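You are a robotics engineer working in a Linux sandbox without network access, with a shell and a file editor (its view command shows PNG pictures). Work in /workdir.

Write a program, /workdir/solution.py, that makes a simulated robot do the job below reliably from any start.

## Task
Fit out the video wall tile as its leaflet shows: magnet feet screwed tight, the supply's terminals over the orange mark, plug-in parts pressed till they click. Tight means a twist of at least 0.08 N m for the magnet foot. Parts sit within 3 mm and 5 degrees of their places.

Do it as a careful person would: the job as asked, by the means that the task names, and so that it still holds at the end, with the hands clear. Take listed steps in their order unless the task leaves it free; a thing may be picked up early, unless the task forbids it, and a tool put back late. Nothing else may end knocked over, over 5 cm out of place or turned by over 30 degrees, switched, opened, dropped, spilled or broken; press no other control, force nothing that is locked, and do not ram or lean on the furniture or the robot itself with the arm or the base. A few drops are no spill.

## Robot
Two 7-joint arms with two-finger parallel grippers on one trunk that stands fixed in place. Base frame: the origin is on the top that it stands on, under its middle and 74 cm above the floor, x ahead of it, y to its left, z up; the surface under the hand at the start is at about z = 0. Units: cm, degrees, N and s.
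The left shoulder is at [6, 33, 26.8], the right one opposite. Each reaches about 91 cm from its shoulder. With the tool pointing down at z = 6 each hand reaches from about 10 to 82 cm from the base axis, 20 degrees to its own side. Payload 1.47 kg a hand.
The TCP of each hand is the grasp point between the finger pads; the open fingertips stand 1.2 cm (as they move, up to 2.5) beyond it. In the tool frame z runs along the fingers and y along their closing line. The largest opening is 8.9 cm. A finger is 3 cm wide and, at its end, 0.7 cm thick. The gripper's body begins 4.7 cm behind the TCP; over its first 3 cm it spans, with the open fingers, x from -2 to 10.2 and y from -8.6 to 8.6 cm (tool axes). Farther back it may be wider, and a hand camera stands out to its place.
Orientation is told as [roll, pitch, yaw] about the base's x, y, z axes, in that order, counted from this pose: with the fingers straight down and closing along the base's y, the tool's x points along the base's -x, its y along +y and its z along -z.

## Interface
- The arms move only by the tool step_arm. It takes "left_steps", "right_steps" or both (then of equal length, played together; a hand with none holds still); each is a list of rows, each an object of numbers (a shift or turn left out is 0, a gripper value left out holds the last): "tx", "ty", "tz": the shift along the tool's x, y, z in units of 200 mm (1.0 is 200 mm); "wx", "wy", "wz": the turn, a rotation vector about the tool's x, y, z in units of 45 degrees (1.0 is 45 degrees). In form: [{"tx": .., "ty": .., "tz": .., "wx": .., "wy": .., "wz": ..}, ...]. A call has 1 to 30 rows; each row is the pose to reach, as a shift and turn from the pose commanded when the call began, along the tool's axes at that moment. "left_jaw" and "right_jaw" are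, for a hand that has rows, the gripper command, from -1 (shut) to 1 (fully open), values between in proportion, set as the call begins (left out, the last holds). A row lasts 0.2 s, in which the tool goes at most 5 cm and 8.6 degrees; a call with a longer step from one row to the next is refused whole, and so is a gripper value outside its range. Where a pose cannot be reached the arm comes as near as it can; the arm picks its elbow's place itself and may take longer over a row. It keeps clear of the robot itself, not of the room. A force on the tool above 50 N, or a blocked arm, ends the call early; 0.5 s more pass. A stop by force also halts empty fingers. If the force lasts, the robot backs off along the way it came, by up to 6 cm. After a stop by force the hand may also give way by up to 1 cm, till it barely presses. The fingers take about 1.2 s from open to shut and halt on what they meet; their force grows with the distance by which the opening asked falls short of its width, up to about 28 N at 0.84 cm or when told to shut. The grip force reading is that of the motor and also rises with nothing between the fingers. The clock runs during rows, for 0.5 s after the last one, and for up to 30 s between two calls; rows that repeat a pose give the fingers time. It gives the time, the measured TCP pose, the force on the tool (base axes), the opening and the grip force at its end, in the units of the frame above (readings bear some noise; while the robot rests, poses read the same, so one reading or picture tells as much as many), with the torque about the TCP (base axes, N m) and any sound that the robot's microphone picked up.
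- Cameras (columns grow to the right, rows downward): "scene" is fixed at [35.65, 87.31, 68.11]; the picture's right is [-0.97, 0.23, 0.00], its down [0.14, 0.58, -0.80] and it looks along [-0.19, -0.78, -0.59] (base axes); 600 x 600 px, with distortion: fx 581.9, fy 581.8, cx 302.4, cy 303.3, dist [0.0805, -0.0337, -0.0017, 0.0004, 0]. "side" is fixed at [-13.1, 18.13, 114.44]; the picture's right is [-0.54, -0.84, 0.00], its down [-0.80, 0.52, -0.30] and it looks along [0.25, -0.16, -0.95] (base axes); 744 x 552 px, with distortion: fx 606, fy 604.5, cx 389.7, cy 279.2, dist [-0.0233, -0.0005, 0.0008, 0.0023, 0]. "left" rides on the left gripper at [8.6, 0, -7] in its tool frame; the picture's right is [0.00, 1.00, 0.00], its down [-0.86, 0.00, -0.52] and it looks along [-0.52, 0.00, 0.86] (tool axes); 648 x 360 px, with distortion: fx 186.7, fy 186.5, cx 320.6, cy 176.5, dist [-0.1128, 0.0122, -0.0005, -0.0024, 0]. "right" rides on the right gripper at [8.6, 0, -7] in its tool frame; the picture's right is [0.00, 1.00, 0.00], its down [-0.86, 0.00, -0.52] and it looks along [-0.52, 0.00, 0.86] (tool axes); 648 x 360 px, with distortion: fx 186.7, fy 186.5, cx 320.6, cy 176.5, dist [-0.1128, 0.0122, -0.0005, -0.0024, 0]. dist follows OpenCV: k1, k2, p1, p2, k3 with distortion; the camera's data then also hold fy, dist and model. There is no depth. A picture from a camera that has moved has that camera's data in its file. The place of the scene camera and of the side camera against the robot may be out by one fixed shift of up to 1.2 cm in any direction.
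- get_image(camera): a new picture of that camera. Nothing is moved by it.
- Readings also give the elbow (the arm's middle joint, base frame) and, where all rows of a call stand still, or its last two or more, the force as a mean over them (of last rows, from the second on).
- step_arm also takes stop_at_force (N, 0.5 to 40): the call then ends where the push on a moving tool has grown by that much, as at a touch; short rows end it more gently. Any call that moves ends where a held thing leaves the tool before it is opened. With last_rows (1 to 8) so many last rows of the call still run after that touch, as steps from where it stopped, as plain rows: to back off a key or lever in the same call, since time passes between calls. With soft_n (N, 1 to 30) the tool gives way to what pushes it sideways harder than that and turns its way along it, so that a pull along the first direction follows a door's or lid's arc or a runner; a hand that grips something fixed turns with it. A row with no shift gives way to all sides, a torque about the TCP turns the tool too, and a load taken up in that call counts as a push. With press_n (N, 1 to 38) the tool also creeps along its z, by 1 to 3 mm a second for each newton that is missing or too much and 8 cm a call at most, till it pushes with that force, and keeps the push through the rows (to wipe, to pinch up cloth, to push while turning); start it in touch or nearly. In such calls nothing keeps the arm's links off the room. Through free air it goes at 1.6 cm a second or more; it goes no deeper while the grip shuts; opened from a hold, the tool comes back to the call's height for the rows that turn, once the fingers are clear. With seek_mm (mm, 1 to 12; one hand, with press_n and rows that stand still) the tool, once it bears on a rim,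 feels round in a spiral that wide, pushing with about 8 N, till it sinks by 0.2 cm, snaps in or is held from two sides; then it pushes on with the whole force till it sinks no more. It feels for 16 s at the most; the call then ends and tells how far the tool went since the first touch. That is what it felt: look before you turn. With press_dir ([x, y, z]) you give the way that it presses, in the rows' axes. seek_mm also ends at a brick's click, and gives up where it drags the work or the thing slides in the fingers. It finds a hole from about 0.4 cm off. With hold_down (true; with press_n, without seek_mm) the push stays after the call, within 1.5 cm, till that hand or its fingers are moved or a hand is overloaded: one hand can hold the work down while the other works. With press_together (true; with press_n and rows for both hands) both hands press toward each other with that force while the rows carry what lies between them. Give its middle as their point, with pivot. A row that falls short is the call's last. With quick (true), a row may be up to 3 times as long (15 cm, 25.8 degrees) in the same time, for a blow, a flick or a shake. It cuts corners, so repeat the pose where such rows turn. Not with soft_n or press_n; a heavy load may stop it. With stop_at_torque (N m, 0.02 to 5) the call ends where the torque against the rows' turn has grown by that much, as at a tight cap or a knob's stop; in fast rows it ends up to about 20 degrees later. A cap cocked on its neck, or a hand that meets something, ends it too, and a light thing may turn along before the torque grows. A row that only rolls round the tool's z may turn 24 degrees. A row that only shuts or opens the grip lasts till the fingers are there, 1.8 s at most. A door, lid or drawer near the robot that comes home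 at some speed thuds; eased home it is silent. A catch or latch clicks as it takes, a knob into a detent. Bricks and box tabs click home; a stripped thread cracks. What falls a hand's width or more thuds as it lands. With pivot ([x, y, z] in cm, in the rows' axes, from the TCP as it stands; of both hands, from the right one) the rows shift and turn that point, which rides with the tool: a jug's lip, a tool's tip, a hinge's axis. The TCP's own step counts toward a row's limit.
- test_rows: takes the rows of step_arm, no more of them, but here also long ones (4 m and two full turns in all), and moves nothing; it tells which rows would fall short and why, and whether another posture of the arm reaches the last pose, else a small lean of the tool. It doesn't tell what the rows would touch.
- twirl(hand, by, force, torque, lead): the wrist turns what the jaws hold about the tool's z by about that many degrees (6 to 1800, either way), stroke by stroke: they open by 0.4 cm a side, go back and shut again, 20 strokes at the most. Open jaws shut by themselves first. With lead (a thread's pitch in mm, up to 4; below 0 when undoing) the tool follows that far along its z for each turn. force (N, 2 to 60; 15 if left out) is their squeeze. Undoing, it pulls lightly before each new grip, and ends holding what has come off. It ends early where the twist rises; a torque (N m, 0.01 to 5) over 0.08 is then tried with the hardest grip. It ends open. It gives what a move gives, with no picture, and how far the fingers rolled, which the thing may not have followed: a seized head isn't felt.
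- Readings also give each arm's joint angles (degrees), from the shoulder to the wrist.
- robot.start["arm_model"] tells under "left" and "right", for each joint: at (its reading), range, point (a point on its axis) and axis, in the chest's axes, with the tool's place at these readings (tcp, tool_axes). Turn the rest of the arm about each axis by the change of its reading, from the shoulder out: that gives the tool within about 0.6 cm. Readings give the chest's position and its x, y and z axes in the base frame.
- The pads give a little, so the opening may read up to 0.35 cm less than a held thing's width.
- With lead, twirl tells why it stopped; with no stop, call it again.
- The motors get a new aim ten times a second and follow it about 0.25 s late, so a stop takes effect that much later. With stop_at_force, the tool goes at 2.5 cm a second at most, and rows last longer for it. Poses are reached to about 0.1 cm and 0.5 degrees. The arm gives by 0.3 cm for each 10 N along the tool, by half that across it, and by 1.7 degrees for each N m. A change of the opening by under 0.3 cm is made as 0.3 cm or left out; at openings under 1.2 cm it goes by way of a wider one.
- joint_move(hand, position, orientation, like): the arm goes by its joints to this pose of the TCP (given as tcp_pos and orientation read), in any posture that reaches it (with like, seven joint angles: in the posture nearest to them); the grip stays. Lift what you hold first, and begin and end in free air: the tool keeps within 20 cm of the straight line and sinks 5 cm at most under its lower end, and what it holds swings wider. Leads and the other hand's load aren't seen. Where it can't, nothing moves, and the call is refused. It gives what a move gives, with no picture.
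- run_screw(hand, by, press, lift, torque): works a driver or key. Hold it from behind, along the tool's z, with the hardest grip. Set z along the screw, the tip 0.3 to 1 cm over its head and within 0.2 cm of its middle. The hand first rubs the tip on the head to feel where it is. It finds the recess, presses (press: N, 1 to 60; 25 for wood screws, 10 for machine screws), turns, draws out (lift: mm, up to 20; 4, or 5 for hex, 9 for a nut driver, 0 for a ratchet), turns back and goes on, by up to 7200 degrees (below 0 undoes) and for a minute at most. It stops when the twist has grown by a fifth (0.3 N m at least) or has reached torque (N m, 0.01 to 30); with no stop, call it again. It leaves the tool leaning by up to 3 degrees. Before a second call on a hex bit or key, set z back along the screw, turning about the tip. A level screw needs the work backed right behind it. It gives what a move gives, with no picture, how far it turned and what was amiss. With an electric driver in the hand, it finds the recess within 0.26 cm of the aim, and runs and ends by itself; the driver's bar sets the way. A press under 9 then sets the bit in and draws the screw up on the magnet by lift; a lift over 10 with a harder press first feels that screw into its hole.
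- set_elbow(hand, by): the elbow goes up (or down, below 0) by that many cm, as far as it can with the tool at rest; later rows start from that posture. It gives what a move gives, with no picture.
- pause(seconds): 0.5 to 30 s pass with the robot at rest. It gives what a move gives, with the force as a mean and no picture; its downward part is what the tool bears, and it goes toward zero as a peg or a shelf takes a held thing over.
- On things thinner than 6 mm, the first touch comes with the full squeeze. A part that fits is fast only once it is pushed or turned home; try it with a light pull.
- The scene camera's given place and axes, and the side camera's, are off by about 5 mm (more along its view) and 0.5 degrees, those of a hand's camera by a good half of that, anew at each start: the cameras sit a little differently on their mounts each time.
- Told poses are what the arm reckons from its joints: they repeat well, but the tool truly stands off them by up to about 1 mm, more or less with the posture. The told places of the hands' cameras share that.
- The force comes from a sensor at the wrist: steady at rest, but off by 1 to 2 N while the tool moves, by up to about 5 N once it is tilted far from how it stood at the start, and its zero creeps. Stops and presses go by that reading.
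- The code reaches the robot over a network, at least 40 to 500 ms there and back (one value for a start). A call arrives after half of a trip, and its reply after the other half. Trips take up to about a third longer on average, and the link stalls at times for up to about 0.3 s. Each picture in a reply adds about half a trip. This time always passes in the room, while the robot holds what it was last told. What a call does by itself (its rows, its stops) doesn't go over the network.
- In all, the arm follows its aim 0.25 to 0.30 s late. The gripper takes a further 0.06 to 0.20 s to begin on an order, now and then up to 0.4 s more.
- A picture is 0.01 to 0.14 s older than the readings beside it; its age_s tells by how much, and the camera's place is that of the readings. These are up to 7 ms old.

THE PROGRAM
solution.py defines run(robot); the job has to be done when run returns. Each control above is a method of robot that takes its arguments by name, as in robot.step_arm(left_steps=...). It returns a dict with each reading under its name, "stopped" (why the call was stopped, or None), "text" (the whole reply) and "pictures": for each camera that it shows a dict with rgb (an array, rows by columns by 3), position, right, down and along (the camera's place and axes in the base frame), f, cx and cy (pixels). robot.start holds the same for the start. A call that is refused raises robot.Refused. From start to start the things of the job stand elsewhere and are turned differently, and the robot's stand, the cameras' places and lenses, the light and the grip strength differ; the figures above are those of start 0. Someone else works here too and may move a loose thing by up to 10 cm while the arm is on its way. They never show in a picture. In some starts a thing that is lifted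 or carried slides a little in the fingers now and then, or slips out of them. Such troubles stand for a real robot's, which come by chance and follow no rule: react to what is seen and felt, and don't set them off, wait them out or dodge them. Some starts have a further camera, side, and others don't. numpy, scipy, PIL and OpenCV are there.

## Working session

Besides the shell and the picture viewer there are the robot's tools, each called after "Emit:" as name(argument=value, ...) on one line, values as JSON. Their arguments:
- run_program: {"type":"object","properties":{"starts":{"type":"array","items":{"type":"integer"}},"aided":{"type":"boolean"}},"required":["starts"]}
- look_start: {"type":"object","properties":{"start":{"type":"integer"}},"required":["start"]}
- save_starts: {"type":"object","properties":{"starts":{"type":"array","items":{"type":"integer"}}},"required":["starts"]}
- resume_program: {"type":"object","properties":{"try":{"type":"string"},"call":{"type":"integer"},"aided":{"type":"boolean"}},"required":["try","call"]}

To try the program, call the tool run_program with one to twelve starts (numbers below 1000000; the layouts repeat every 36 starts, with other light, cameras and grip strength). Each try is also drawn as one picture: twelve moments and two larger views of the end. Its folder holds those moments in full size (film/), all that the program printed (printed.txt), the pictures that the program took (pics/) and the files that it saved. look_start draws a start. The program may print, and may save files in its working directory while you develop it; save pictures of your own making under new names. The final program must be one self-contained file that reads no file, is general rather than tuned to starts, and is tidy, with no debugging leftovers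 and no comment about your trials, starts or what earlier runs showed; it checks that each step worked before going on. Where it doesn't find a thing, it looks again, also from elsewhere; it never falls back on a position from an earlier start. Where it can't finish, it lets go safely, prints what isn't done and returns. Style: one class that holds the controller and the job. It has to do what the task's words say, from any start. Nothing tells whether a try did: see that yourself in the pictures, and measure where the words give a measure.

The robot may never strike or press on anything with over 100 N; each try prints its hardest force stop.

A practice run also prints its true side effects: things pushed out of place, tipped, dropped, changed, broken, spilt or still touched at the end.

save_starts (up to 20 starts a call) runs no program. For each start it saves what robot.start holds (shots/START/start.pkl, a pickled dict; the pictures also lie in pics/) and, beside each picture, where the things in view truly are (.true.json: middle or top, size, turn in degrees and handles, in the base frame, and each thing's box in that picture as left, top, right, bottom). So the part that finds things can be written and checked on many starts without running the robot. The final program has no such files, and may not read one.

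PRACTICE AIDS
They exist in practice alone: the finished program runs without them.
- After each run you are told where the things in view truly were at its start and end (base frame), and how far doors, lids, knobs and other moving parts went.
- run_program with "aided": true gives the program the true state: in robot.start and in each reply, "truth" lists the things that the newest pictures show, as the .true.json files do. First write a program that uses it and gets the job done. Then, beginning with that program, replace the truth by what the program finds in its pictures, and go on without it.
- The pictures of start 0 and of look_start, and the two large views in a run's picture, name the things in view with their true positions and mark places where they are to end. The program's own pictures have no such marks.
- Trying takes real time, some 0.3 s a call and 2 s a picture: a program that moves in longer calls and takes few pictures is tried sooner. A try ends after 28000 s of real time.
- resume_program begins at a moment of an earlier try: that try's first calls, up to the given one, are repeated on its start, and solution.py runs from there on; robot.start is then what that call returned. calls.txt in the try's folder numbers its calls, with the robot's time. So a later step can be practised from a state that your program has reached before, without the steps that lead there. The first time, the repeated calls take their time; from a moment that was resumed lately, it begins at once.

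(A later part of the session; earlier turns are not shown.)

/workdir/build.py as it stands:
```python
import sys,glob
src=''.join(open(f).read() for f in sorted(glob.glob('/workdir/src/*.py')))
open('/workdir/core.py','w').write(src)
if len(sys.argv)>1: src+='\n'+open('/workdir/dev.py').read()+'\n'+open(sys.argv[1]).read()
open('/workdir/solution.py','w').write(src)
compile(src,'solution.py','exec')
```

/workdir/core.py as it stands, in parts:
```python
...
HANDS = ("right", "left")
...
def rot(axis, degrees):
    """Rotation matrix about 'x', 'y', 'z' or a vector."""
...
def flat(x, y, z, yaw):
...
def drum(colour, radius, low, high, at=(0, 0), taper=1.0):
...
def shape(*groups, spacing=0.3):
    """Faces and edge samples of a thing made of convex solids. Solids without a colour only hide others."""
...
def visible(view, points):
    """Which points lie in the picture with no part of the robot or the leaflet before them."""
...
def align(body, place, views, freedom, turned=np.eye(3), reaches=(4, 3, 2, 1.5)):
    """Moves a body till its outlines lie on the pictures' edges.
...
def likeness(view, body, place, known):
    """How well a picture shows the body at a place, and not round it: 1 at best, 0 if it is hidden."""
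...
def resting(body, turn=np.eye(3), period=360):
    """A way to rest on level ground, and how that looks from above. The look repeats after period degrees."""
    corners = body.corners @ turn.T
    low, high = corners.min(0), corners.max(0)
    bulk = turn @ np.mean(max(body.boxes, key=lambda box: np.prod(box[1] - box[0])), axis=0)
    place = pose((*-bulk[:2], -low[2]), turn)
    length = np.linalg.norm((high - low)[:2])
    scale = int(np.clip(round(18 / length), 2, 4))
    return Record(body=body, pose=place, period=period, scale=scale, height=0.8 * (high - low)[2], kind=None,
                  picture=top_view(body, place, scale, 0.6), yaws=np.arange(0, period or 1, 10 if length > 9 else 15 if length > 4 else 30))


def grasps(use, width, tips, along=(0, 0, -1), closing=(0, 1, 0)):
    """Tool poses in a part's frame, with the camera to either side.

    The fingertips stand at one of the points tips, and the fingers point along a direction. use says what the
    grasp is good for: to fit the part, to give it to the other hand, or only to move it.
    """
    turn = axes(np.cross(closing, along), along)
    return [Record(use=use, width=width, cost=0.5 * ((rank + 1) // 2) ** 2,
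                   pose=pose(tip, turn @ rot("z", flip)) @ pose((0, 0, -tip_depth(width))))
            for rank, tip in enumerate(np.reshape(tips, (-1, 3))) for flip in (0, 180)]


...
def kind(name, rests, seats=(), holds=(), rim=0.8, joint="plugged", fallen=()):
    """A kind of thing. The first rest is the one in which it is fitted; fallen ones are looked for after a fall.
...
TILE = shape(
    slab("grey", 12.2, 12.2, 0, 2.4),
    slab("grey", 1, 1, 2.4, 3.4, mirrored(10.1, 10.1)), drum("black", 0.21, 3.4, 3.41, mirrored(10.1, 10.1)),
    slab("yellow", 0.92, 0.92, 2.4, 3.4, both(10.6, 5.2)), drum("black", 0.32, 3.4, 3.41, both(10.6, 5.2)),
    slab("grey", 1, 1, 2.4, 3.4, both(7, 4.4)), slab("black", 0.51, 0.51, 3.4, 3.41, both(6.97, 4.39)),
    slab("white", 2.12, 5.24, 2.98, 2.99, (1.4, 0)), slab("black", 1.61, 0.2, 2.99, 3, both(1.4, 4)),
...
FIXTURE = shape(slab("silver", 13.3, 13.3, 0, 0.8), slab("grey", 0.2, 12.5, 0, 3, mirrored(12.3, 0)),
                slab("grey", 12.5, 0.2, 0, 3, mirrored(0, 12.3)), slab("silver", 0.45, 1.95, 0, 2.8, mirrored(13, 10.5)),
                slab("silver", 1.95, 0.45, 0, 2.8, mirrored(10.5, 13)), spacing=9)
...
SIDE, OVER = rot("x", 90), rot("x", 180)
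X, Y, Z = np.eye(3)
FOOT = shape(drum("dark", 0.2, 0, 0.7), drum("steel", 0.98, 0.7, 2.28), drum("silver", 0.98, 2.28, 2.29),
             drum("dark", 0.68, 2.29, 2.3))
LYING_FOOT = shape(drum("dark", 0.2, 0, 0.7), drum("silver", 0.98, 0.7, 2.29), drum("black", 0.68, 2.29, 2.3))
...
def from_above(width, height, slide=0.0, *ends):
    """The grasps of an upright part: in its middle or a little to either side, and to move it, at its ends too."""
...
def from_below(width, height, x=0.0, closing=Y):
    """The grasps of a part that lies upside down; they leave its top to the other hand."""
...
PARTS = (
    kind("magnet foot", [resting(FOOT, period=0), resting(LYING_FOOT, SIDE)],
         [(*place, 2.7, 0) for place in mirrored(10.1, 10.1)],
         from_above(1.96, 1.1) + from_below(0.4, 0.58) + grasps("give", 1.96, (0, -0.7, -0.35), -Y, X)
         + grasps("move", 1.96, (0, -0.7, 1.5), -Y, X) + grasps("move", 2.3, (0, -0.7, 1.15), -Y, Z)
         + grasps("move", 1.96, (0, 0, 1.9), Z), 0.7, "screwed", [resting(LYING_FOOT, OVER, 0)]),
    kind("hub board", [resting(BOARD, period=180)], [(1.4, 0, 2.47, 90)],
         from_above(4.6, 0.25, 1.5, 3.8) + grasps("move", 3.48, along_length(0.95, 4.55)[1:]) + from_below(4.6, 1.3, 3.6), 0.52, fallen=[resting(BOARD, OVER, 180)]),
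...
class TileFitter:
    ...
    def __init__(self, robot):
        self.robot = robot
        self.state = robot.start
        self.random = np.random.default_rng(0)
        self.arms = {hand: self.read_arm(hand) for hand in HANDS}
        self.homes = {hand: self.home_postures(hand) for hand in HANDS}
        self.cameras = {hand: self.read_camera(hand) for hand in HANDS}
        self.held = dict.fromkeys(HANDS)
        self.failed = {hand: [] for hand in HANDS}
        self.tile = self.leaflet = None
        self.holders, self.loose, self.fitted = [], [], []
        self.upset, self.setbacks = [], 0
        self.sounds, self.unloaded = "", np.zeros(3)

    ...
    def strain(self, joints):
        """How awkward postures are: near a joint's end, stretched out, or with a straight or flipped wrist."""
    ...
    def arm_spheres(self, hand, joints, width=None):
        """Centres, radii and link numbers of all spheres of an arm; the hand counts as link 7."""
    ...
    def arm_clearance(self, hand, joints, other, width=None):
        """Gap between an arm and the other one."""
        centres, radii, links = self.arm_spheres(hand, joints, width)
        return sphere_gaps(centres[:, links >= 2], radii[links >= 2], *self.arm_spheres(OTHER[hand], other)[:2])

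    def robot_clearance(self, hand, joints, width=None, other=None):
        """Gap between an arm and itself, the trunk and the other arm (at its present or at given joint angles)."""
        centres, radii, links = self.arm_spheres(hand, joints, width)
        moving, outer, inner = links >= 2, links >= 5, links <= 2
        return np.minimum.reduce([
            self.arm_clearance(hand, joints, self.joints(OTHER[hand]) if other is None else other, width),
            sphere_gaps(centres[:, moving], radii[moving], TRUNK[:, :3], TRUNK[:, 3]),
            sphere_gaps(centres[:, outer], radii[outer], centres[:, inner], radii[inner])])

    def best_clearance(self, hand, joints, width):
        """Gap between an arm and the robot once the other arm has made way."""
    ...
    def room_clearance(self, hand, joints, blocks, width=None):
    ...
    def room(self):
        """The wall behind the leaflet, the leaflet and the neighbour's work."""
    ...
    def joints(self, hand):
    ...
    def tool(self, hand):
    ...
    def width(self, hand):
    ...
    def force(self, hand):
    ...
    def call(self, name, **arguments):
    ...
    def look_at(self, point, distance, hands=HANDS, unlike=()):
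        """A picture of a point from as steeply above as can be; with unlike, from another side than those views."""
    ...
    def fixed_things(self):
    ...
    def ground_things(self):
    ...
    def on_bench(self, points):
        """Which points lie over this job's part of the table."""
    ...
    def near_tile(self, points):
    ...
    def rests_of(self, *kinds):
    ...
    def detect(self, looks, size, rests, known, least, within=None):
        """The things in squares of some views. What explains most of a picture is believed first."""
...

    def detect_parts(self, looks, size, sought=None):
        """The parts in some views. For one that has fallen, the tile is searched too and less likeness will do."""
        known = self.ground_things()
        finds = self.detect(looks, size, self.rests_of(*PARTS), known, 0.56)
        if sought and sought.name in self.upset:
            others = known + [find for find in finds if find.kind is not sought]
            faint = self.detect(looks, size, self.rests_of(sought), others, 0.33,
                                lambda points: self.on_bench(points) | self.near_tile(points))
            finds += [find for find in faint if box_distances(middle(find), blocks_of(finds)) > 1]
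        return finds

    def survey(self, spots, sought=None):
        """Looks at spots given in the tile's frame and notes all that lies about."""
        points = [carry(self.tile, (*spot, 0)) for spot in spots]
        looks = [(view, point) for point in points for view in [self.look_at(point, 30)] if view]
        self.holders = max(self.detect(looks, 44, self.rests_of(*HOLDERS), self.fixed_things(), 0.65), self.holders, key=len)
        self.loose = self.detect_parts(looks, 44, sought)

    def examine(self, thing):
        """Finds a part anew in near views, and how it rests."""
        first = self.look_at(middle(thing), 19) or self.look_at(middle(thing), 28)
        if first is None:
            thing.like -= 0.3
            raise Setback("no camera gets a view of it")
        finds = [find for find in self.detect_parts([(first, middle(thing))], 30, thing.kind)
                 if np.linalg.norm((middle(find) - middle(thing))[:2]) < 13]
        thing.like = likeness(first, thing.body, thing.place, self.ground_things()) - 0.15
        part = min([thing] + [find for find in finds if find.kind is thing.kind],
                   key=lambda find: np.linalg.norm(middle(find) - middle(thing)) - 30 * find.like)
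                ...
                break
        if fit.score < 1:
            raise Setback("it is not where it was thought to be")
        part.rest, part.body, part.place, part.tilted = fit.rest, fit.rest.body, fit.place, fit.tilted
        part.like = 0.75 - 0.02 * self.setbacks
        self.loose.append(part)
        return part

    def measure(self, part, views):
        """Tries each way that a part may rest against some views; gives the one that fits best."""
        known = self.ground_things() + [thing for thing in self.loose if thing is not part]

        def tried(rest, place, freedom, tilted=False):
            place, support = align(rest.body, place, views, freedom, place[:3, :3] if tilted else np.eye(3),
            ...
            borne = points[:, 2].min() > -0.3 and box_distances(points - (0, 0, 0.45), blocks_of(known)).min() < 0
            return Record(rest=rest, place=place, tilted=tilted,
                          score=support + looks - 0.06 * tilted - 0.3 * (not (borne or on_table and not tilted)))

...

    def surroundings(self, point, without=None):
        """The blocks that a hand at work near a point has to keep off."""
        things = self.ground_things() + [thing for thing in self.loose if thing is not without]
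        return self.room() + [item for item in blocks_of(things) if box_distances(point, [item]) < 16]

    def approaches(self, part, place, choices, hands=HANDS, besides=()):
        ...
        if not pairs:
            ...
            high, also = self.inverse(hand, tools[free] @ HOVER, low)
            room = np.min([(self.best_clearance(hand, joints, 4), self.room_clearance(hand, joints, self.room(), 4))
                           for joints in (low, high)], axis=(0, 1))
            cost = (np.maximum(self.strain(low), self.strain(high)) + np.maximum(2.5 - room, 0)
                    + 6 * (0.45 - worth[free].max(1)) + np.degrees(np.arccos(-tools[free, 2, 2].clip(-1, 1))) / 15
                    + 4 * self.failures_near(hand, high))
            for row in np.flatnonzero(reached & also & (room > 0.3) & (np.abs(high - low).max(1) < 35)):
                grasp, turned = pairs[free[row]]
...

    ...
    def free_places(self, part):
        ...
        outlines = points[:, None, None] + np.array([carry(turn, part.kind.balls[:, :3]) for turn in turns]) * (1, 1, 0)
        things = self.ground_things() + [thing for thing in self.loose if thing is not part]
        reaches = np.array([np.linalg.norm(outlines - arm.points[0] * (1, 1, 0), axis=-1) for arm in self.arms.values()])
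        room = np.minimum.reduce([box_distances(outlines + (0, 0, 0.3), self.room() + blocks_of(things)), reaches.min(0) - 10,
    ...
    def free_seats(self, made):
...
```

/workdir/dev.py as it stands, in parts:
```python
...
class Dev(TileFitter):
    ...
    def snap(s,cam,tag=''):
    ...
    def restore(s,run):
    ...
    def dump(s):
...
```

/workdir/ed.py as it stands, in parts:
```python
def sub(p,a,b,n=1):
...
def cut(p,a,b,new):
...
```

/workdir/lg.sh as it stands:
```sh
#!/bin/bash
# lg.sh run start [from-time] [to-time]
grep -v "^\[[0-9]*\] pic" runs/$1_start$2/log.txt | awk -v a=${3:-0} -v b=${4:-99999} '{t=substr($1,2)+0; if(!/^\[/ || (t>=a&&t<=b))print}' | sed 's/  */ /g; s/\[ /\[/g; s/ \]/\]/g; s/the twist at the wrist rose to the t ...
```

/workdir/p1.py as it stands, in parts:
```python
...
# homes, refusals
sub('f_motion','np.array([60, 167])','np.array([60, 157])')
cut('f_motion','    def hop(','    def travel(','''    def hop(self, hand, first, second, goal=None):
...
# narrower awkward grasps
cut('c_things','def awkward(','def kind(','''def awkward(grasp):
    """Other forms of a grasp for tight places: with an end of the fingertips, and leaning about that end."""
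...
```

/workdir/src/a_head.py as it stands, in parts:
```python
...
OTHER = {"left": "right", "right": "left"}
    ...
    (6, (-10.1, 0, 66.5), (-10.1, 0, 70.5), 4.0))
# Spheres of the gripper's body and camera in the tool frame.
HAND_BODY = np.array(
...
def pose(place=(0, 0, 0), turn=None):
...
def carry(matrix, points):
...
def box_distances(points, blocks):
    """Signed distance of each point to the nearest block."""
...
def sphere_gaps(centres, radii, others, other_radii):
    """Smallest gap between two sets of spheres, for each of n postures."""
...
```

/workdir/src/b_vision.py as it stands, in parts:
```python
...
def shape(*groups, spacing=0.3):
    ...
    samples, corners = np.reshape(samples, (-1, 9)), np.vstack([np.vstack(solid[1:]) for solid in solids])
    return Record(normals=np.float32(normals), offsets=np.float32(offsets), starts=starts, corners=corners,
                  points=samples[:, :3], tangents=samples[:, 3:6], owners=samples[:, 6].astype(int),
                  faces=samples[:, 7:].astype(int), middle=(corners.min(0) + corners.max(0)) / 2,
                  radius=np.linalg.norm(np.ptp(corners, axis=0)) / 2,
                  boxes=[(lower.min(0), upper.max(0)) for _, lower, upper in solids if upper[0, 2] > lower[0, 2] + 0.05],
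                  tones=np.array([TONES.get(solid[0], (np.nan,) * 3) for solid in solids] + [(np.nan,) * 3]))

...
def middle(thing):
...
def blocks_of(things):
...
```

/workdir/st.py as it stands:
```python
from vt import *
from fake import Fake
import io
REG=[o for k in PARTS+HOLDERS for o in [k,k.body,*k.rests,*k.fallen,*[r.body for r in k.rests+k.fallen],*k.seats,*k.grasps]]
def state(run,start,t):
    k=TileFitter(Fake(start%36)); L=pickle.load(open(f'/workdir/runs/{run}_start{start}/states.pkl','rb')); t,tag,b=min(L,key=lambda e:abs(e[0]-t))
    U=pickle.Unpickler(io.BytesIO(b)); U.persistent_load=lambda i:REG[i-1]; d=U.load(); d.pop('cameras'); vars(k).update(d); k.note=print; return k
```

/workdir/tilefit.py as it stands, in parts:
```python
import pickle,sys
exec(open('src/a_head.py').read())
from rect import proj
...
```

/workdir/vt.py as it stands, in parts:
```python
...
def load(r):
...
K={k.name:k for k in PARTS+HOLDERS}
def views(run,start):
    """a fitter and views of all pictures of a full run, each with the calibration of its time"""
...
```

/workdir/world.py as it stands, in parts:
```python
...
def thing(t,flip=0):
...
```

```bash
cd /workdir && ./lg.sh 035 46 885 925 | cut -c1-220; echo; grep -B7 -A4 "shut on nothing" runs/035_start80/log.txt | grep -v pic | sed 's/  */ /g' | cut -c1-200; grep -h "\] turned" runs/035_start*/log.txt | awk '{printf "%d ",$3}'; echo; grep -h -A1 "\] turned" runs/035_start*/log.txt | grep " at " | sed 's/.* at //; s/  */ /g' | tr '\n' ' '
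```

```text
[892] TRUE right [0.06 -0.06 0.03] tilt 1 0.1
[892] in hand [-0. 0.02] 1.7 0.47 0.51
[898] rim 0.07
[904] probe [0. 0.] [0.01 0.05] 0.27 0.27
[924] turned 110.0 the grip shut on nothing 
[924] at [-0.12 -0.09 0.62]

[123] take left fit 1.96 3.46 [0.04 0. ] 0.77 0.0
[146] TRUE left [-0.08 0.06 -0.08] tilt 1 0.1
[146] in hand [ 0. -0.01] 2.57 0.78 0.8
[152] rim 0.06
[157] probe [0. 0.] [-0.05 0.03] 0.24 0.24
[269] turned 1690.0 the grip shut on nothing 
[269] at [0.03 0.02 1.08]
[283] top left -0.01
[332] turned 453.0 the twist at the wrist rose to the torque asked for 
[332] at [0.01 0.03 0.03]
2380 2134 2157 2152 2149 2150 2145 2148 2155 2139 162 252 253 182 182 182 182 212 223 182 182 2 2102 2148 2162 2154 2153 2145 2150 110 2254 2144 2134 2170 2171 2141 2154 1690 453 2147 2138 2312 2152 2368 1262 908 2299 2134 2144 2149 2164 2145 2139 2148 2136 2156 2154 
the wrist rose to the torque asked for thud, thud, thud, thud [-0.04 0. 0.18] the wrist rose to the torque asked for  [-0.16 0.21 -0.11] the wrist rose to the torque asked for  [-0.18 0. 0.09] the wrist rose to the torque asked for  [ 0.01 0.17 -0.1 ] the wrist rose to the torque asked for  [ 0.05 -0.06 0.15] the wrist rose to the torque asked for  [-0.02 0.08 -0.21] the wrist rose to the torque asked for  [-0.12 0.05 -0.13] the wrist rose to the torque asked for  [-0.04 0.15 0.1 ] the wrist rose to the torque asked for  [-0.02 0.27 0.03] the wrist rose to the torque asked for  [-0.05 0.07 0.08] [ 0.21 -0.05 0.4 ] [0.06 0.07 0.4 ] [0.1 0.08 0.36] [-0.04 0.07 0.41] [0. 0.07 0.37] [0.07 0.07 0.26] [0.05 0.04 0.25] [-0.08 0.08 0.13] [0.02 0.06 0.15] [-0.07 0.07 0.15] [-0.03 0.08 -0.08] the wrist rose to the torque asked for  [ 0.01 0.07 -0.03] the wrist rose to the torque asked for  [-0.07 0.14 -0.08] the wrist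 rose to the torque asked for  [-0.01 0.08 -0.01] the wrist rose to the torque asked for  [ 0.12 0.09 -0.08] the wrist rose to the torque asked for  [-0.01 0. 0.06] the wrist rose to the torque asked for  [ 0.11 -0.05 -0.1 ] the wrist rose to the torque asked for  [-0.02 0.12 0.22] the wrist rose to the torque asked for  [-0.14 0.11 0.03] [-0.12 -0.09 0.62] the wrist rose to the torque asked for  [ 0.11 -0.02 0.21] the wrist rose to the torque asked for  [0. 0.2 0.04] the wrist rose to the torque asked for  [ 0.01 -0.31 0.23] the wrist rose to the torque asked for  [ 0. -0.04 0.27] the wrist rose to the torque asked for  [ 0.09 -0.02 0.12] the wrist rose to the torque asked for  [-0.02 0.17 -0.05] the wrist rose to the torque asked for  [ 0.03 -0.03 0.41] [0.03 0.02 1.08] the wrist rose to the torque asked for  [0.01 0.03 0.03] the wrist rose to the torque asked for  [0.05 0.06 0.71] the wrist rose to the torque asked for  [ 0.06 -0.01 -0.17] the wrist rose to the torque asked for  [ 0.07 -0.18 -0.2 ] the wrist rose to the torque asked for  [0. 0.1 0.02] the wrist rose to the torque asked for  [ 0.04 -0.07 0.05] [ 0.03 -0.08 0.23] the wrist rose to the torque asked for  [-0.14 -0.06 -0.03] the wrist rose to the torque asked for  [ 0.01 -0.15 0.01] the wrist rose to the torque asked for  [-0.07 -0.18 0.03] the wrist rose to the torque asked for  [-0.06 0.12 0.43] the wrist rose to the torque asked for  [-0.03 -0.02 0.15] the wrist rose to the torque asked for  [ 0.01 -0.02 0.15] the wrist rose to the torque asked for  [-0.17 0.04 0.19] the wrist rose to the torque asked for  [-0.08 0.04 0.02] the wrist rose to the torque asked for  [0.05 0.03 0.17] the wrist rose to the torque asked for  [ 0.04 -0.1 0.2 ] the wrist rose to the torque asked for  [ 0.07 -0.24 -0.06] the wrist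 rose to the torque asked for  [ 0. -0.05 0.06] 
```

```bash
cd /workdir && grep -n " 90[0-9]\.[0-9] s\| 92[0-9]\.[0-9] s" runs/035_start46/calls.txt | head -8; cat > job2.py <<'E'
def run(robot):
    s=Dev(robot); s.restore('035_start46'); h='right'; s.held={a:None for a in HANDS}
    def tr(tag):
        p=s.snap(h,tag); T=min((t for t in p['truth'] if t['name']=='magnet foot'),key=lambda t:np.linalg.norm(np.array(t['centre'])-s.tool(h)[:3,3]))
        print(tag,s.state['time'],s.tool(h)[:3,3],s.joints(h).round(),s.force(h),s.width(h),T['centre'],T['tilt'],s.state['stopped'],s.state.get('fingers rolled'))
    tr('before')
    for i in range(4):
        s.call('twirl',hand=h,by=100,force=15,torque=.12,lead=.7); tr('tw')
    s.dump()
E
python3 build.py job2.py
```

```text
232:232 900.5 s step_arm
233:233 901.5 s step_arm
234:234 903.7 s step_arm
235:235 923.9 s twirl
236:236 925.6 s step_arm
237:237 927.3 s step_arm
238:238 929.1 s step_arm
```

Emit:
resume_program(try="035_start46", call=234, aided=true)

```text
start 46: the program crashed; ended at 905 s after 3 calls; force stops 0; side effects: tile magnet is still touched; picture: runs/037_start46/film.png
truly, at the start (base frame, cm): power supply middle [19.5, -15.5, 1.5], turned 19.0 degrees; hub cover middle [39.5, -12.5, 1.5], turned -160.0 degrees; magnet foot middle [16.8, 43.7, 1.2], turned -115.0 degrees; magnet foot middle [42.8, 28.4, 1.2], turned -28.0 degrees; magnet foot middle [48.9, 49.6, 1.2], turned 140.0 degrees; magnet foot middle [13.4, 18.2, 1.2], turned 53.0 degrees; locating pin middle [16.6, -2.0, 0.7], turned -109.0 degrees; locating pin middle [22.3, 55.4, 0.7], turned 131.0 degrees; side lock middle [17.5, 26.6, 0.8], turned 65.0 degrees; side lock middle [63.5, 35.7, 0.8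], turned 173.0 degrees; power inlet middle [58.8, -16.9, 1.4], turned 65.0 degrees; power outlet middle [24.8, -41.0, 1.4], turned 85.0 degrees; carrying handle middle [49.4, 41.2, 0.7], turned -88.0 degrees; hub board middle [59.5, -31.9, 0.9], turned -175.0 degrees; receiving card middle [43.6, -25.5, 0.8], turned -14.0 degrees; tile leaflet middle [62.8, 9.3, 13.3], turned -90.0 degrees
truly, at the end (base frame, cm): power supply middle [19.5, -15.5, 1.5], turned 19.0 degrees; hub cover middle [39.5, -12.5, 1.5], turned -160.0 degrees; magnet foot middle [46.6, 21.1, 3.9], turned -3.0 degrees; magnet foot middle [26.4, 21.0, 4.3], turned -133.0 degrees; magnet foot middle [46.6, 0.9, 3.9], turned 29.0 degrees; magnet foot middle [26.4, 0.8, 3.9], turned -151.0 degrees; locating pin middle [16.6, -2.0, 0.7], turned -109.0 degrees; locating pin middle [22.3, 55.4, 0.7], turned 131.0 degrees; side lock middle [17.5, 26.6, 0.8], turned 65.0 degrees; side lock middle [63.5, 35.7, 0.8], turned 173.0 degrees; power inlet middle [58.8, -16.9, 1.4], turned 65.0 degrees; power outlet middle [24.8, -41.0, 1.4], turned 85.0 degrees; carrying handle middle [49.4, 41.2, 0.7], turned -88.0 degrees; hub board middle [59.5, -31.9, 0.9], turned -175.0 degrees; receiving card middle [43.6, -25.5, 0.8], turned -14.0 degrees; video wall tile middle [36.5, 11.0, 2.2], turned -90.0 degrees
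Traceback (most recent call last):
  File "solution.py", line 1759, in run
    tr('before')
    ~~^^^^^^^^^^
  File "solution.py", line 1757, in tr
    p=s.snap(h,tag); T=min((t for t in p['truth'] if t['name']=='magnet foot'),key=lambda t:np.linalg.norm(np.array(t['centre'])-s.tool(h)[:3,3]))
                                       ~^^^^^^^^^
KeyError: 'truth'
```

```bash
cd /workdir && sed -i "s/for t in p\['truth'\]/for t in s.pics[-1]['truth']/" job2.py && python3 build.py job2.py
```

```text
(no output)
```

Emit:
resume_program(try="035_start46", call=234, aided=true)

```text
start 46: the program ran to its end; ended at 972 s after 11 calls; force stops 0; side effects: none; picture: runs/038_start46/film.png
truly, at the start (base frame, cm): power supply middle [19.5, -15.5, 1.5], turned 19.0 degrees; hub cover middle [39.5, -12.5, 1.5], turned -160.0 degrees; magnet foot middle [16.8, 43.7, 1.2], turned -115.0 degrees; magnet foot middle [42.8, 28.4, 1.2], turned -28.0 degrees; magnet foot middle [48.9, 49.6, 1.2], turned 140.0 degrees; magnet foot middle [13.4, 18.2, 1.2], turned 53.0 degrees; locating pin middle [16.6, -2.0, 0.7], turned -109.0 degrees; locating pin middle [22.3, 55.4, 0.7], turned 131.0 degrees; side lock middle [17.5, 26.6, 0.8], turned 65.0 degrees; side lock middle [63.5, 35.7, 0.8], turned 173.0 degrees; power inlet middle [58.8, -16.9, 1.4], turned 65.0 degrees; power outlet middle [24.8, -41.0, 1.4], turned 85.0 degrees; carrying handle middle [49.4, 41.2, 0.7], turned -88.0 degrees; hub board middle [59.5, -31.9, 0.9], turned -175.0 degrees; receiving card middle [43.6, -25.5, 0.8], turned -14.0 degrees; tile leaflet middle [62.8, 9.3, 13.3], turned -90.0 degrees
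truly, at the end (base frame, cm): power supply middle [19.5, -15.5, 1.5], turned 19.0 degrees; hub cover middle [39.5, -12.5, 1.5], turned -160.0 degrees; magnet foot middle [46.6, 21.1, 3.9], turned -3.0 degrees; magnet foot middle [26.4, 21.0, 4.2], turned -168.0 degrees; magnet foot middle [46.6, 0.9, 3.9], turned 29.0 degrees; locating pin middle [16.6, -2.0, 0.7], turned -109.0 degrees; locating pin middle [22.3, 55.4, 0.7], turned 131.0 degrees; side lock middle [17.5, 26.6, 0.8], turned 65.0 degrees; side lock middle [63.5, 35.7, 0.8], turned 173.0 degrees; power inlet middle [58.8, -16.9, 1.4], turned 65.0 degrees; power outlet middle [24.8, -41.0, 1.4], turned 85.0 degrees; carrying handle middle [49.4, 41.2, 0.7], turned -88.0 degrees; hub board middle [59.5, -31.9, 0.9], turned -175.0 degrees; receiving card middle [43.6, -25.5, 0.8], turned -14.0 degrees; video wall tile middle [36.5, 11.0, 2.2], turned -90.0 degrees; magnet holder middle [28.5, 38.0, 0.7], turned -90.0 degrees
before 903.7 [26.32 21.02  6.78] [ 68.  31.   1. 102.  -1.  47.  70.] [ 0.4  0.4 -2.3] 2.0 [26.4, 21.0, 4.3] 0 stopped in row 7 (right hand): the force on the tool changed by as much as was asked; the commanded pose now lies on the row's line, as far along as the tool got None
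tw 912.9 [26.46 21.02  6.98] [ 81.  32. -13. 101.  10.  48. 163.] [ 0.7 -0.4 -0.1] 3.04 [26.4, 21.0, 4.3] 0 None 100.0
tw 934.4 [26.37 21.05  6.97] [ 77.  32.  -8. 101.   6.  48. 145.] [ 0.5 -0.5 -0.1] 2.96 [26.4, 21.0, 4.3] 0 None 100.0
tw 955.9 [26.38 21.04  6.91] [ 73.  32.  -4. 100.   3.  49. 127.] [ 0.8 -0.3 -0.2] 2.96 [26.4, 21.0, 4.2] 0 None 100.0
tw 970.9 [26.41 21.    6.91] [ 78.  32. -10. 101.   9.  49. 163.] [ 0.5 -0.2 -0.2] 2.96 [26.4, 21.0, 4.2] 0 None 100.0
```

```bash
cd /workdir && python3 - <<'E'
s=open('job2.py').read()
s=s.replace("""    for i in range(4):
        s.call('twirl',hand=h,by=100,force=15,torque=.12,lead=.7); tr('tw')""","""    for by in(330,330,330):
        s.call('twirl',hand=h,by=by,force=15,torque=.12,lead=.7); tr('tw'); print(s.state['text'][-330:] if 0 else s.state.get('strokes'))""")
open('job2.py','w').write(s)
E
python3 build.py job2.py
```

```text
(no output)
```

Emit:
resume_program(try="035_start46", call=234, aided=true)

```text
start 46: the program ran to its end; ended at 984 s after 9 calls; force stops 0; side effects: none; picture: runs/039_start46/film.png
truly, at the start (base frame, cm): power supply middle [19.5, -15.5, 1.5], turned 19.0 degrees; hub cover middle [39.5, -12.5, 1.5], turned -160.0 degrees; magnet foot middle [16.8, 43.7, 1.2], turned -115.0 degrees; magnet foot middle [42.8, 28.4, 1.2], turned -28.0 degrees; magnet foot middle [48.9, 49.6, 1.2], turned 140.0 degrees; magnet foot middle [13.4, 18.2, 1.2], turned 53.0 degrees; locating pin middle [16.6, -2.0, 0.7], turned -109.0 degrees; locating pin middle [22.3, 55.4, 0.7], turned 131.0 degrees; side lock middle [17.5, 26.6, 0.8], turned 65.0 degrees; side lock middle [63.5, 35.7, 0.8], turned 173.0 degrees; power inlet middle [58.8, -16.9,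 1.4], turned 65.0 degrees; power outlet middle [24.8, -41.0, 1.4], turned 85.0 degrees; carrying handle middle [49.4, 41.2, 0.7], turned -88.0 degrees; hub board middle [59.5, -31.9, 0.9], turned -175.0 degrees; receiving card middle [43.6, -25.5, 0.8], turned -14.0 degrees; tile leaflet middle [62.8, 9.3, 13.3], turned -90.0 degrees
truly, at the end (base frame, cm): power supply middle [19.5, -15.5, 1.5], turned 19.0 degrees; hub cover middle [39.5, -12.5, 1.5], turned -160.0 degrees; magnet foot middle [46.6, 21.1, 3.9], turned -3.0 degrees; magnet foot middle [26.4, 21.0, 4.1], turned -44.0 degrees; magnet foot middle [46.6, 0.9, 3.9], turned 29.0 degrees; locating pin middle [16.6, -2.0, 0.7], turned -109.0 degrees; locating pin middle [22.3, 55.4, 0.7], turned 131.0 degrees; side lock middle [17.5, 26.6, 0.8], turned 65.0 degrees; side lock middle [63.5, 35.7, 0.8], turned 173.0 degrees; power inlet middle [58.8, -16.9, 1.4], turned 65.0 degrees; power outlet middle [24.8, -41.0, 1.4], turned 85.0 degrees; carrying handle middle [49.4, 41.2, 0.7], turned -88.0 degrees; hub board middle [59.5, -31.9, 0.9], turned -175.0 degrees; receiving card middle [43.6, -25.5, 0.8], turned -14.0 degrees; video wall tile middle [36.5, 11.0, 2.2], turned -90.0 degrees; magnet holder middle [28.5, 38.0, 0.7], turned -90.0 degrees
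before 903.7 [26.32 21.02  6.78] [ 68.  31.   1. 102.  -1.  47.  70.] [ 0.4  0.4 -2.3] 2.0 [26.4, 21.0, 4.3] 0 stopped in row 7 (right hand): the force on the tool changed by as much as was asked; the commanded pose now lies on the row's line, as far along as the tool got None
tw 933.4 [26.32 20.99  6.95] [ 67.  32.   3. 101.  -2.  48.  41.] [ 0.6 -0.2 -0.3] 2.96 [26.4, 21.0, 4.2] 0 None 330.0
4
tw 962.6 [26.33 21.01  6.9 ] [ 58.  33.  14. 100. -10.  49.  17.] [ 0.6 -0.5 -0.5] 2.96 [26.4, 21.0, 4.2] 0 None 330.0
4
tw 983.5 [26.37 21.09  6.84] [ 79.  33. -11. 100.   8.  50. 155.] [ 0.6 -0.4 -0.2] 3.04 [26.4, 21.0, 4.1] 0 None 330.0
3
```

```bash
cd /workdir && sed -i 's/for by in(330,330,330)/for by in(1500,)/' job2.py && python3 build.py job2.py
```

```text
(no output)
```

Emit:
resume_program(try="035_start46", call=234, aided=true)

```text
start 46: the program ran to its end; ended at 968 s after 5 calls; force stops 0; side effects: none; picture: runs/040_start46/film.png
truly, at the start (base frame, cm): power supply middle [19.5, -15.5, 1.5], turned 19.0 degrees; hub cover middle [39.5, -12.5, 1.5], turned -160.0 degrees; magnet foot middle [16.8, 43.7, 1.2], turned -115.0 degrees; magnet foot middle [42.8, 28.4, 1.2], turned -28.0 degrees; magnet foot middle [48.9, 49.6, 1.2], turned 140.0 degrees; magnet foot middle [13.4, 18.2, 1.2], turned 53.0 degrees; locating pin middle [16.6, -2.0, 0.7], turned -109.0 degrees; locating pin middle [22.3, 55.4, 0.7], turned 131.0 degrees; side lock middle [17.5, 26.6, 0.8], turned 65.0 degrees; side lock middle [63.5, 35.7, 0.8], turned 173.0 degrees; power inlet middle [58.8, -16.9, 1.4], turned 65.0 degrees; power outlet middle [24.8, -41.0, 1.4], turned 85.0 degrees; carrying handle middle [49.4, 41.2, 0.7], turned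 -88.0 degrees; hub board middle [59.5, -31.9, 0.9], turned -175.0 degrees; receiving card middle [43.6, -25.5, 0.8], turned -14.0 degrees; tile leaflet middle [62.8, 9.3, 13.3], turned -90.0 degrees
truly, at the end (base frame, cm): power supply middle [19.5, -15.5, 1.5], turned 19.0 degrees; hub cover middle [39.5, -12.5, 1.5], turned -160.0 degrees; magnet foot middle [46.6, 21.1, 3.9], turned -3.0 degrees; magnet foot middle [26.4, 21.0, 4.1], turned -74.0 degrees; magnet foot middle [46.6, 0.9, 3.9], turned 29.0 degrees; locating pin middle [16.6, -2.0, 0.7], turned -109.0 degrees; locating pin middle [22.3, 55.4, 0.7], turned 131.0 degrees; side lock middle [17.5, 26.6, 0.8], turned 65.0 degrees; side lock middle [63.5, 35.7, 0.8], turned 173.0 degrees; power inlet middle [58.8, -16.9, 1.4], turned 65.0 degrees; power outlet middle [24.8, -41.0, 1.4], turned 85.0 degrees; carrying handle middle [49.4, 41.2, 0.7], turned -88.0 degrees; hub board middle [59.5, -31.9, 0.9], turned -175.0 degrees; receiving card middle [43.6, -25.5, 0.8], turned -14.0 degrees; video wall tile middle [36.5, 11.0, 2.2], turned -90.0 degrees; magnet holder middle [28.5, 38.0, 0.7], turned -90.0 degrees
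before 903.7 [26.32 21.02  6.78] [ 68.  31.   1. 102.  -1.  47.  70.] [ 0.4  0.4 -2.3] 2.0 [26.4, 21.0, 4.3] 0 stopped in row 7 (right hand): the force on the tool changed by as much as was asked; the commanded pose now lies on the row's line, as far along as the tool got None
tw 967.4 [26.39 20.98  6.83] [ 94.  35. -29. 101.  23.  50. 175.] [ 0.8 -0.6 -0.4] 2.96 [26.4, 21.0, 4.1] 0 None 1020.0
7
```

```bash
cd /workdir && export OMP_NUM_THREADS=1 OPENBLAS_NUM_THREADS=1 && cat > t33.py <<'E'
from st import *
import pickle
if not os.path.exists('v/feet.pkl'):
    out=[]
    for s in(80,40,51,46,38,42,73):
        k,V=views('035',s); n={}
        for i,v in enumerate(V[:-1]):
            w=V[i+1]
            if v.tag==w.tag=='examine':
                for t in v.truth or []:
                    c=np.array(t['centre'])
                    if t['name']=='magnet foot' and .5<c[2]<1.5 and all(np.linalg.norm(u.camera[:3,3]-c)<22 and visible(u,c[None])[0] for u in(v,w)):
                        key=round(t['tilt']/20); n[key]=n.get(key,0)+1
                        if n[key]<=(2 if key==0 else 4):
                            vs=[Record(**{a:b for a,b in vars(u).items() if a not in('p','truth','fitted','holders','rd')}) for u in(v,w)]
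                            out.append((s,i,c,t['tilt'],vs,k.tile,k.leaflet,[(h.kind.name,h.place) for h in v.holders]))
    pickle.dump(out,open('v/feet.pkl','wb'))
D=pickle.load(open('v/feet.pkl','rb'))
def mk(stud,base,side,rim,top): return shape(drum(stud,.2,0,.7),drum(base,.98,.7,.71),drum(side,.98,.71,2.28),drum(rim,.98,2.28,2.29),drum(top,.68,2.29,2.3))
M={'old':LYING_FOOT,'A':mk('grey','silver','steel','silver','dark'),'B':mk('grey','white','steel','silver','dark'),'C':mk('grey','silver','steel','grey','black'),'D':mk('dark','silver','grey','silver','black')}
res={}
for s,i,c,tilt,vs,tile,leaf,hold in D:
    known=[Record(body=TILE,place=tile),Record(body=FIXTURE,place=tile)]+[Record(body=K[n].body,place=T) for n,T in hold]
    R=0 if tilt<10 else 42 if tilt<60 else 90 if tilt<120 else 180
    for m,b in M.items():
        rest=resting(b,rot('x',R)); best=0
        for yaw in range(0,360 if R%180 else 1,30):
            T=flat(*c[:2],0,yaw)@rest.pose; T,sup=align(b,T,vs,(.4,.4,0,0,0,12 if R%180 else 0),reaches=(5,3,2,1.5)); best=max(best,sup+np.mean([likeness(v,b,T,known) for v in vs]))
        res.setdefault((R,m),[]).append(best)
for key in sorted(res): print(key,np.round(res[key],2))
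E
python3 t33.py
```

```text
(0, 'A') [1.67 1.65 1.4  1.28 1.74 1.77 1.71 1.67 1.7  1.7  1.69 1.64 1.62 1.41]
(0, 'B') [1.67 1.65 1.4  1.28 1.74 1.77 1.71 1.67 1.7  1.7  1.69 1.64 1.62 1.41]
(0, 'C') [1.59 1.4  1.3  1.22 1.63 1.72 1.64 1.49 1.53 1.65 1.41 1.45 1.34 1.36]
(0, 'D') [1.55 1.51 1.3  1.18 1.63 1.67 1.51 1.54 1.59 1.62 1.61 1.47 1.47 1.26]
(0, 'old') [1.51 1.48 1.31 1.25 1.59 1.63 1.5  1.47 1.55 1.58 1.56 1.44 1.39 1.17]
(42, 'A') [1.45 1.37]
(42, 'B') [1.45 1.37]
(42, 'C') [1.49 1.43]
(42, 'D') [1.34 1.4 ]
(42, 'old') [1.35 1.41]
(90, 'A') [0.92 0.83 0.8  0.8  0.98 0.88 1.02 0.9 ]
(90, 'B') [0.91 0.83 0.82 0.81 0.98 0.88 1.02 0.89]
(90, 'C') [0.93 0.9  0.81 0.88 1.06 0.94 1.08 0.9 ]
(90, 'D') [1.22 1.04 1.06 1.16 1.27 1.5  1.48 1.23]
(90, 'old') [1.25 1.09 1.14 1.29 1.37 1.66 1.51 1.27]
(180, 'A') [1.42 1.15 1.24 1.33 1.24 1.37 1.5  1.15 1.42 1.28]
(180, 'B') [1.46 1.14 1.24 1.31 1.19 1.32 1.39 1.12 1.36 1.3 ]
(180, 'C') [1.42 1.15 1.24 1.33 1.24 1.37 1.5  1.15 1.42 1.28]
(180, 'D') [1.34 1.04 1.13 1.21 1.17 1.26 1.36 0.97 1.38 1.14]
(180, 'old') [1.1  0.9  1.02 1.1  1.15 1.16 1.22 0.88 1.23 0.92]
```

```bash
cd /workdir && cat > p2.py <<'E'
from ed import *
C,EC,F,G,H,I,J,KF,L=('src/'+n+'.py' for n in('c_things','e_class','f_motion','g_look','h_find','i_plan','j_hand','k_fit','l_job'))
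# ---- things
sub(C,'''FOOT = shape(drum("dark", 0.2, 0, 0.7), drum("steel", 0.98, 0.7, 2.28), drum("silver", 0.98, 2.28, 2.29),
             drum("dark", 0.68, 2.29, 2.3))''','''FOOT = shape(drum("grey", 0.2, 0, 0.7), drum("silver", 0.98, 0.7, 0.71), drum("steel", 0.98, 0.71, 2.28),
             drum("silver", 0.98, 2.28, 2.29), drum("dark", 0.68, 2.29, 2.3))''')
sub(C,'''0.7, "screwed", [resting(LYING_FOOT, OVER, 0)]),''','''0.7, "screwed",
         [resting(FOOT, OVER, 0), resting(FOOT, rot("x", 42))]),''')
sub(C,'''from_above(1.96, 1.1) + from_below(0.4, 0.58)''','''from_above(1.96, 1.1) + grasps("fit", 1.96, (0, 0, 1.45), cost=1.5) + from_below(0.4, 0.58)''')
sub(C,'def grasps(use, width, tips, along=(0, 0, -1), closing=(0, 1, 0)):','def grasps(use, width, tips, along=(0, 0, -1), closing=(0, 1, 0), cost=0.0):')
sub(C,'cost=0.5 * ((rank + 1) // 2) ** 2,','cost=cost + 0.5 * ((rank + 1) // 2) ** 2,')
sub(C,'''    bulk = turn @ np.mean(max(body.boxes, key=lambda box: np.prod(box[1] - box[0])), axis=0)
    place = pose((*-bulk[:2], -low[2]), turn)''','''    place = pose((*-(turn @ body.core.mean(0))[:2], -low[2]), turn)''')
B='src/b_vision.py'
sub(B,'''    return Record(normals=np.float32(normals)''','''    boxes = [(lower.min(0), upper.max(0)) for _, lower, upper in solids if upper[0, 2] > lower[0, 2] + 0.05]
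    low, high = max(boxes, key=lambda box: np.prod(box[1] - box[0]))
    core = low + (high - low) * np.array(list(itertools.product((0.25, 0.75), repeat=3)))
    return Record(normals=np.float32(normals)''')
sub(B,'''                  radius=np.linalg.norm(np.ptp(corners, axis=0)) / 2,
                  boxes=[(lower.min(0), upper.max(0)) for _, lower, upper in solids if upper[0, 2] > lower[0, 2] + 0.05],
''','''                  radius=np.linalg.norm(np.ptp(corners, axis=0)) / 2, boxes=boxes, core=core,
''')
# ---- bookkeeping
sub(EC,'self.upset, self.setbacks = [], 0','self.upset, self.phantoms, self.setbacks = [], [], 0')
cut(H,'    def detect_parts(','    def survey(','''    def detect_parts(self, looks, size, sought=None):
        """The parts in some views. For one that has fallen, the tile is searched too and less likeness will do."""
        known = self.ground_things()
        finds = self.detect(looks, size, self.rests_of(*filter(self.free_seats, PARTS)), known, 0.56)
        if sought and sought.name in self.upset:
            others = known + [find for find in finds if find.kind is not sought]
            faint = self.detect(looks, size, self.rests_of(sought), others, 0.33,
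                                lambda points: self.on_bench(points) | self.near_tile(points))
            finds += [find for find in faint if box_distances(middle(find), blocks_of(finds)) > 1]
        for find, (made, point) in itertools.product(finds, self.phantoms):
            find.like *= 0.8 if find.kind is made and np.linalg.norm((middle(find) - point)[:2]) < 1.5 else 1
        return finds

    def others(self, part):
        """The loose parts beside one: of each kind the likeliest finds, as many as are still to be fitted."""
        finds = [thing for thing in sorted(self.loose, key=lambda thing: -thing.like) if thing is not part and thing.like > 0.5]
        return [thing for made in PARTS for thing in
                [thing for thing in finds if thing.kind is made][:max(len(self.free_seats(made)) - (part.kind is made), 0)]]

''')
sub(H,'first = self.look_at(middle(thing), 19) or self.look_at(middle(thing), 28)','first = self.look_at(middle(thing), 19) or self.look_at(middle(thing), 27) or self.look_at(middle(thing), 38)')
sub(H,'''        if fit.score < 1:
''','''        if fit.score < 1.05 - 0.01 * self.setbacks:
            self.phantoms.append((part.kind, middle(part)))
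''')
sub(H,'''        part.like = 0.75 - 0.02 * self.setbacks
        self.loose.append(part)
''','''        part.like, part.score = 0.8 - 0.02 * self.setbacks, fit.score
        self.loose = [part] + [thing for thing in self.loose
                               if box_distances(carry(thing.place, thing.body.core), blocks_of([part])).min() > 0]
''')
sub(H,'''        known = self.ground_things() + [thing for thing in self.loose if thing is not part]

''','''        known, solid = self.ground_things() + self.others(part), blocks_of(self.fixed_things()[:2] + self.holders)

''')
sub(H,'''            return Record(rest=rest, place=place, tilted=tilted,
                          score=support + looks - 0.06 * tilted - 0.3 * (not (borne or on_table and not tilted)))''','''            buried = box_distances(carry(place, rest.body.core), solid).min() < -0.05
            return Record(rest=rest, place=place, tilted=tilted,
                          score=support + looks - 0.06 * tilted - 0.3 * (not (borne or on_table and not tilted)) - 0.4 * buried)''')
# ---- planning
sub(I,'''    def surroundings(self, point, without=None):
        """The blocks that a hand at work near a point has to keep off."""
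        things = self.ground_things() + [thing for thing in self.loose if thing is not without]
''','''    def surroundings(self, point, part):
        """The blocks that a hand at work on a part near a point has to keep off."""
        things = self.ground_things() + self.others(part)
''')
sub(I,'''        things = self.ground_things() + [thing for thing in self.loose if thing is not part]
        reaches''','''        things = self.ground_things() + self.others(part)
        reaches''')
sub(I,'''            room = np.min([(self.best_clearance(hand, joints, 4), self.room_clearance(hand, joints, self.room(), 4))
                           for joints in (low, high)], axis=(0, 1))
            cost = (np.maximum(self.strain(low), self.strain(high)) + np.maximum(2.5 - room, 0)
''','''            own, room = np.min([(self.best_clearance(hand, joints, 4), self.room_clearance(hand, joints, self.room(), 4))
                                for joints in (low, high)], axis=0)
            cost = (np.maximum(self.strain(low), self.strain(high)) + np.maximum(2.5 - room, 0)
                    + (1 + 0.3 * self.setbacks) * np.maximum(2 - own, 0) ** 2
''')
sub(I,'reached & also & (room > 0.3) &','reached & also & (room > 0.3) & (own > -0.6) &')
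sub(F,'''        return sphere_gaps(centres[:, links >= 2], radii[links >= 2], *self.arm_spheres(OTHER[hand], other)[:2])''','''        far, far_radii, far_links = self.arm_spheres(OTHER[hand], other)
        return sphere_gaps(centres[:, links >= 2], radii[links >= 2], far, far_radii + BERTH * (far_links <= 2))''')
sub(F,'sphere_gaps(centres[:, outer], radii[outer], centres[:, inner], radii[inner])])','sphere_gaps(centres[:, outer], radii[outer], centres[:, inner], radii[inner] + BERTH * (links[inner] == 0))])')
sub('src/a_head.py','''# Spheres of the gripper's body''','''# The robot itself keeps this far from the arms' feet and shoulders.
BERTH = 1.4
# Spheres of the gripper's body''')
E
python3 p2.py && sed -n 1,12p ed.py
```

```text
def sub(p,a,b,n=1):
    p='/workdir/src/'+p+'.py' if '.' not in p else p
    s=open(p).read(); assert s.count(a)>=1,(p,a); open(p,'w').write(s.replace(a,b) if n==0 else s.replace(a,b,n))
def cut(p,a,b,new):
    p='/workdir/src/'+p+'.py' if '.' not in p else p
    s=open(p).read(); i=s.index(a); j=s.index(b,i) if b else len(s); open(p,'w').write(s[:i]+new+s[j:])
```

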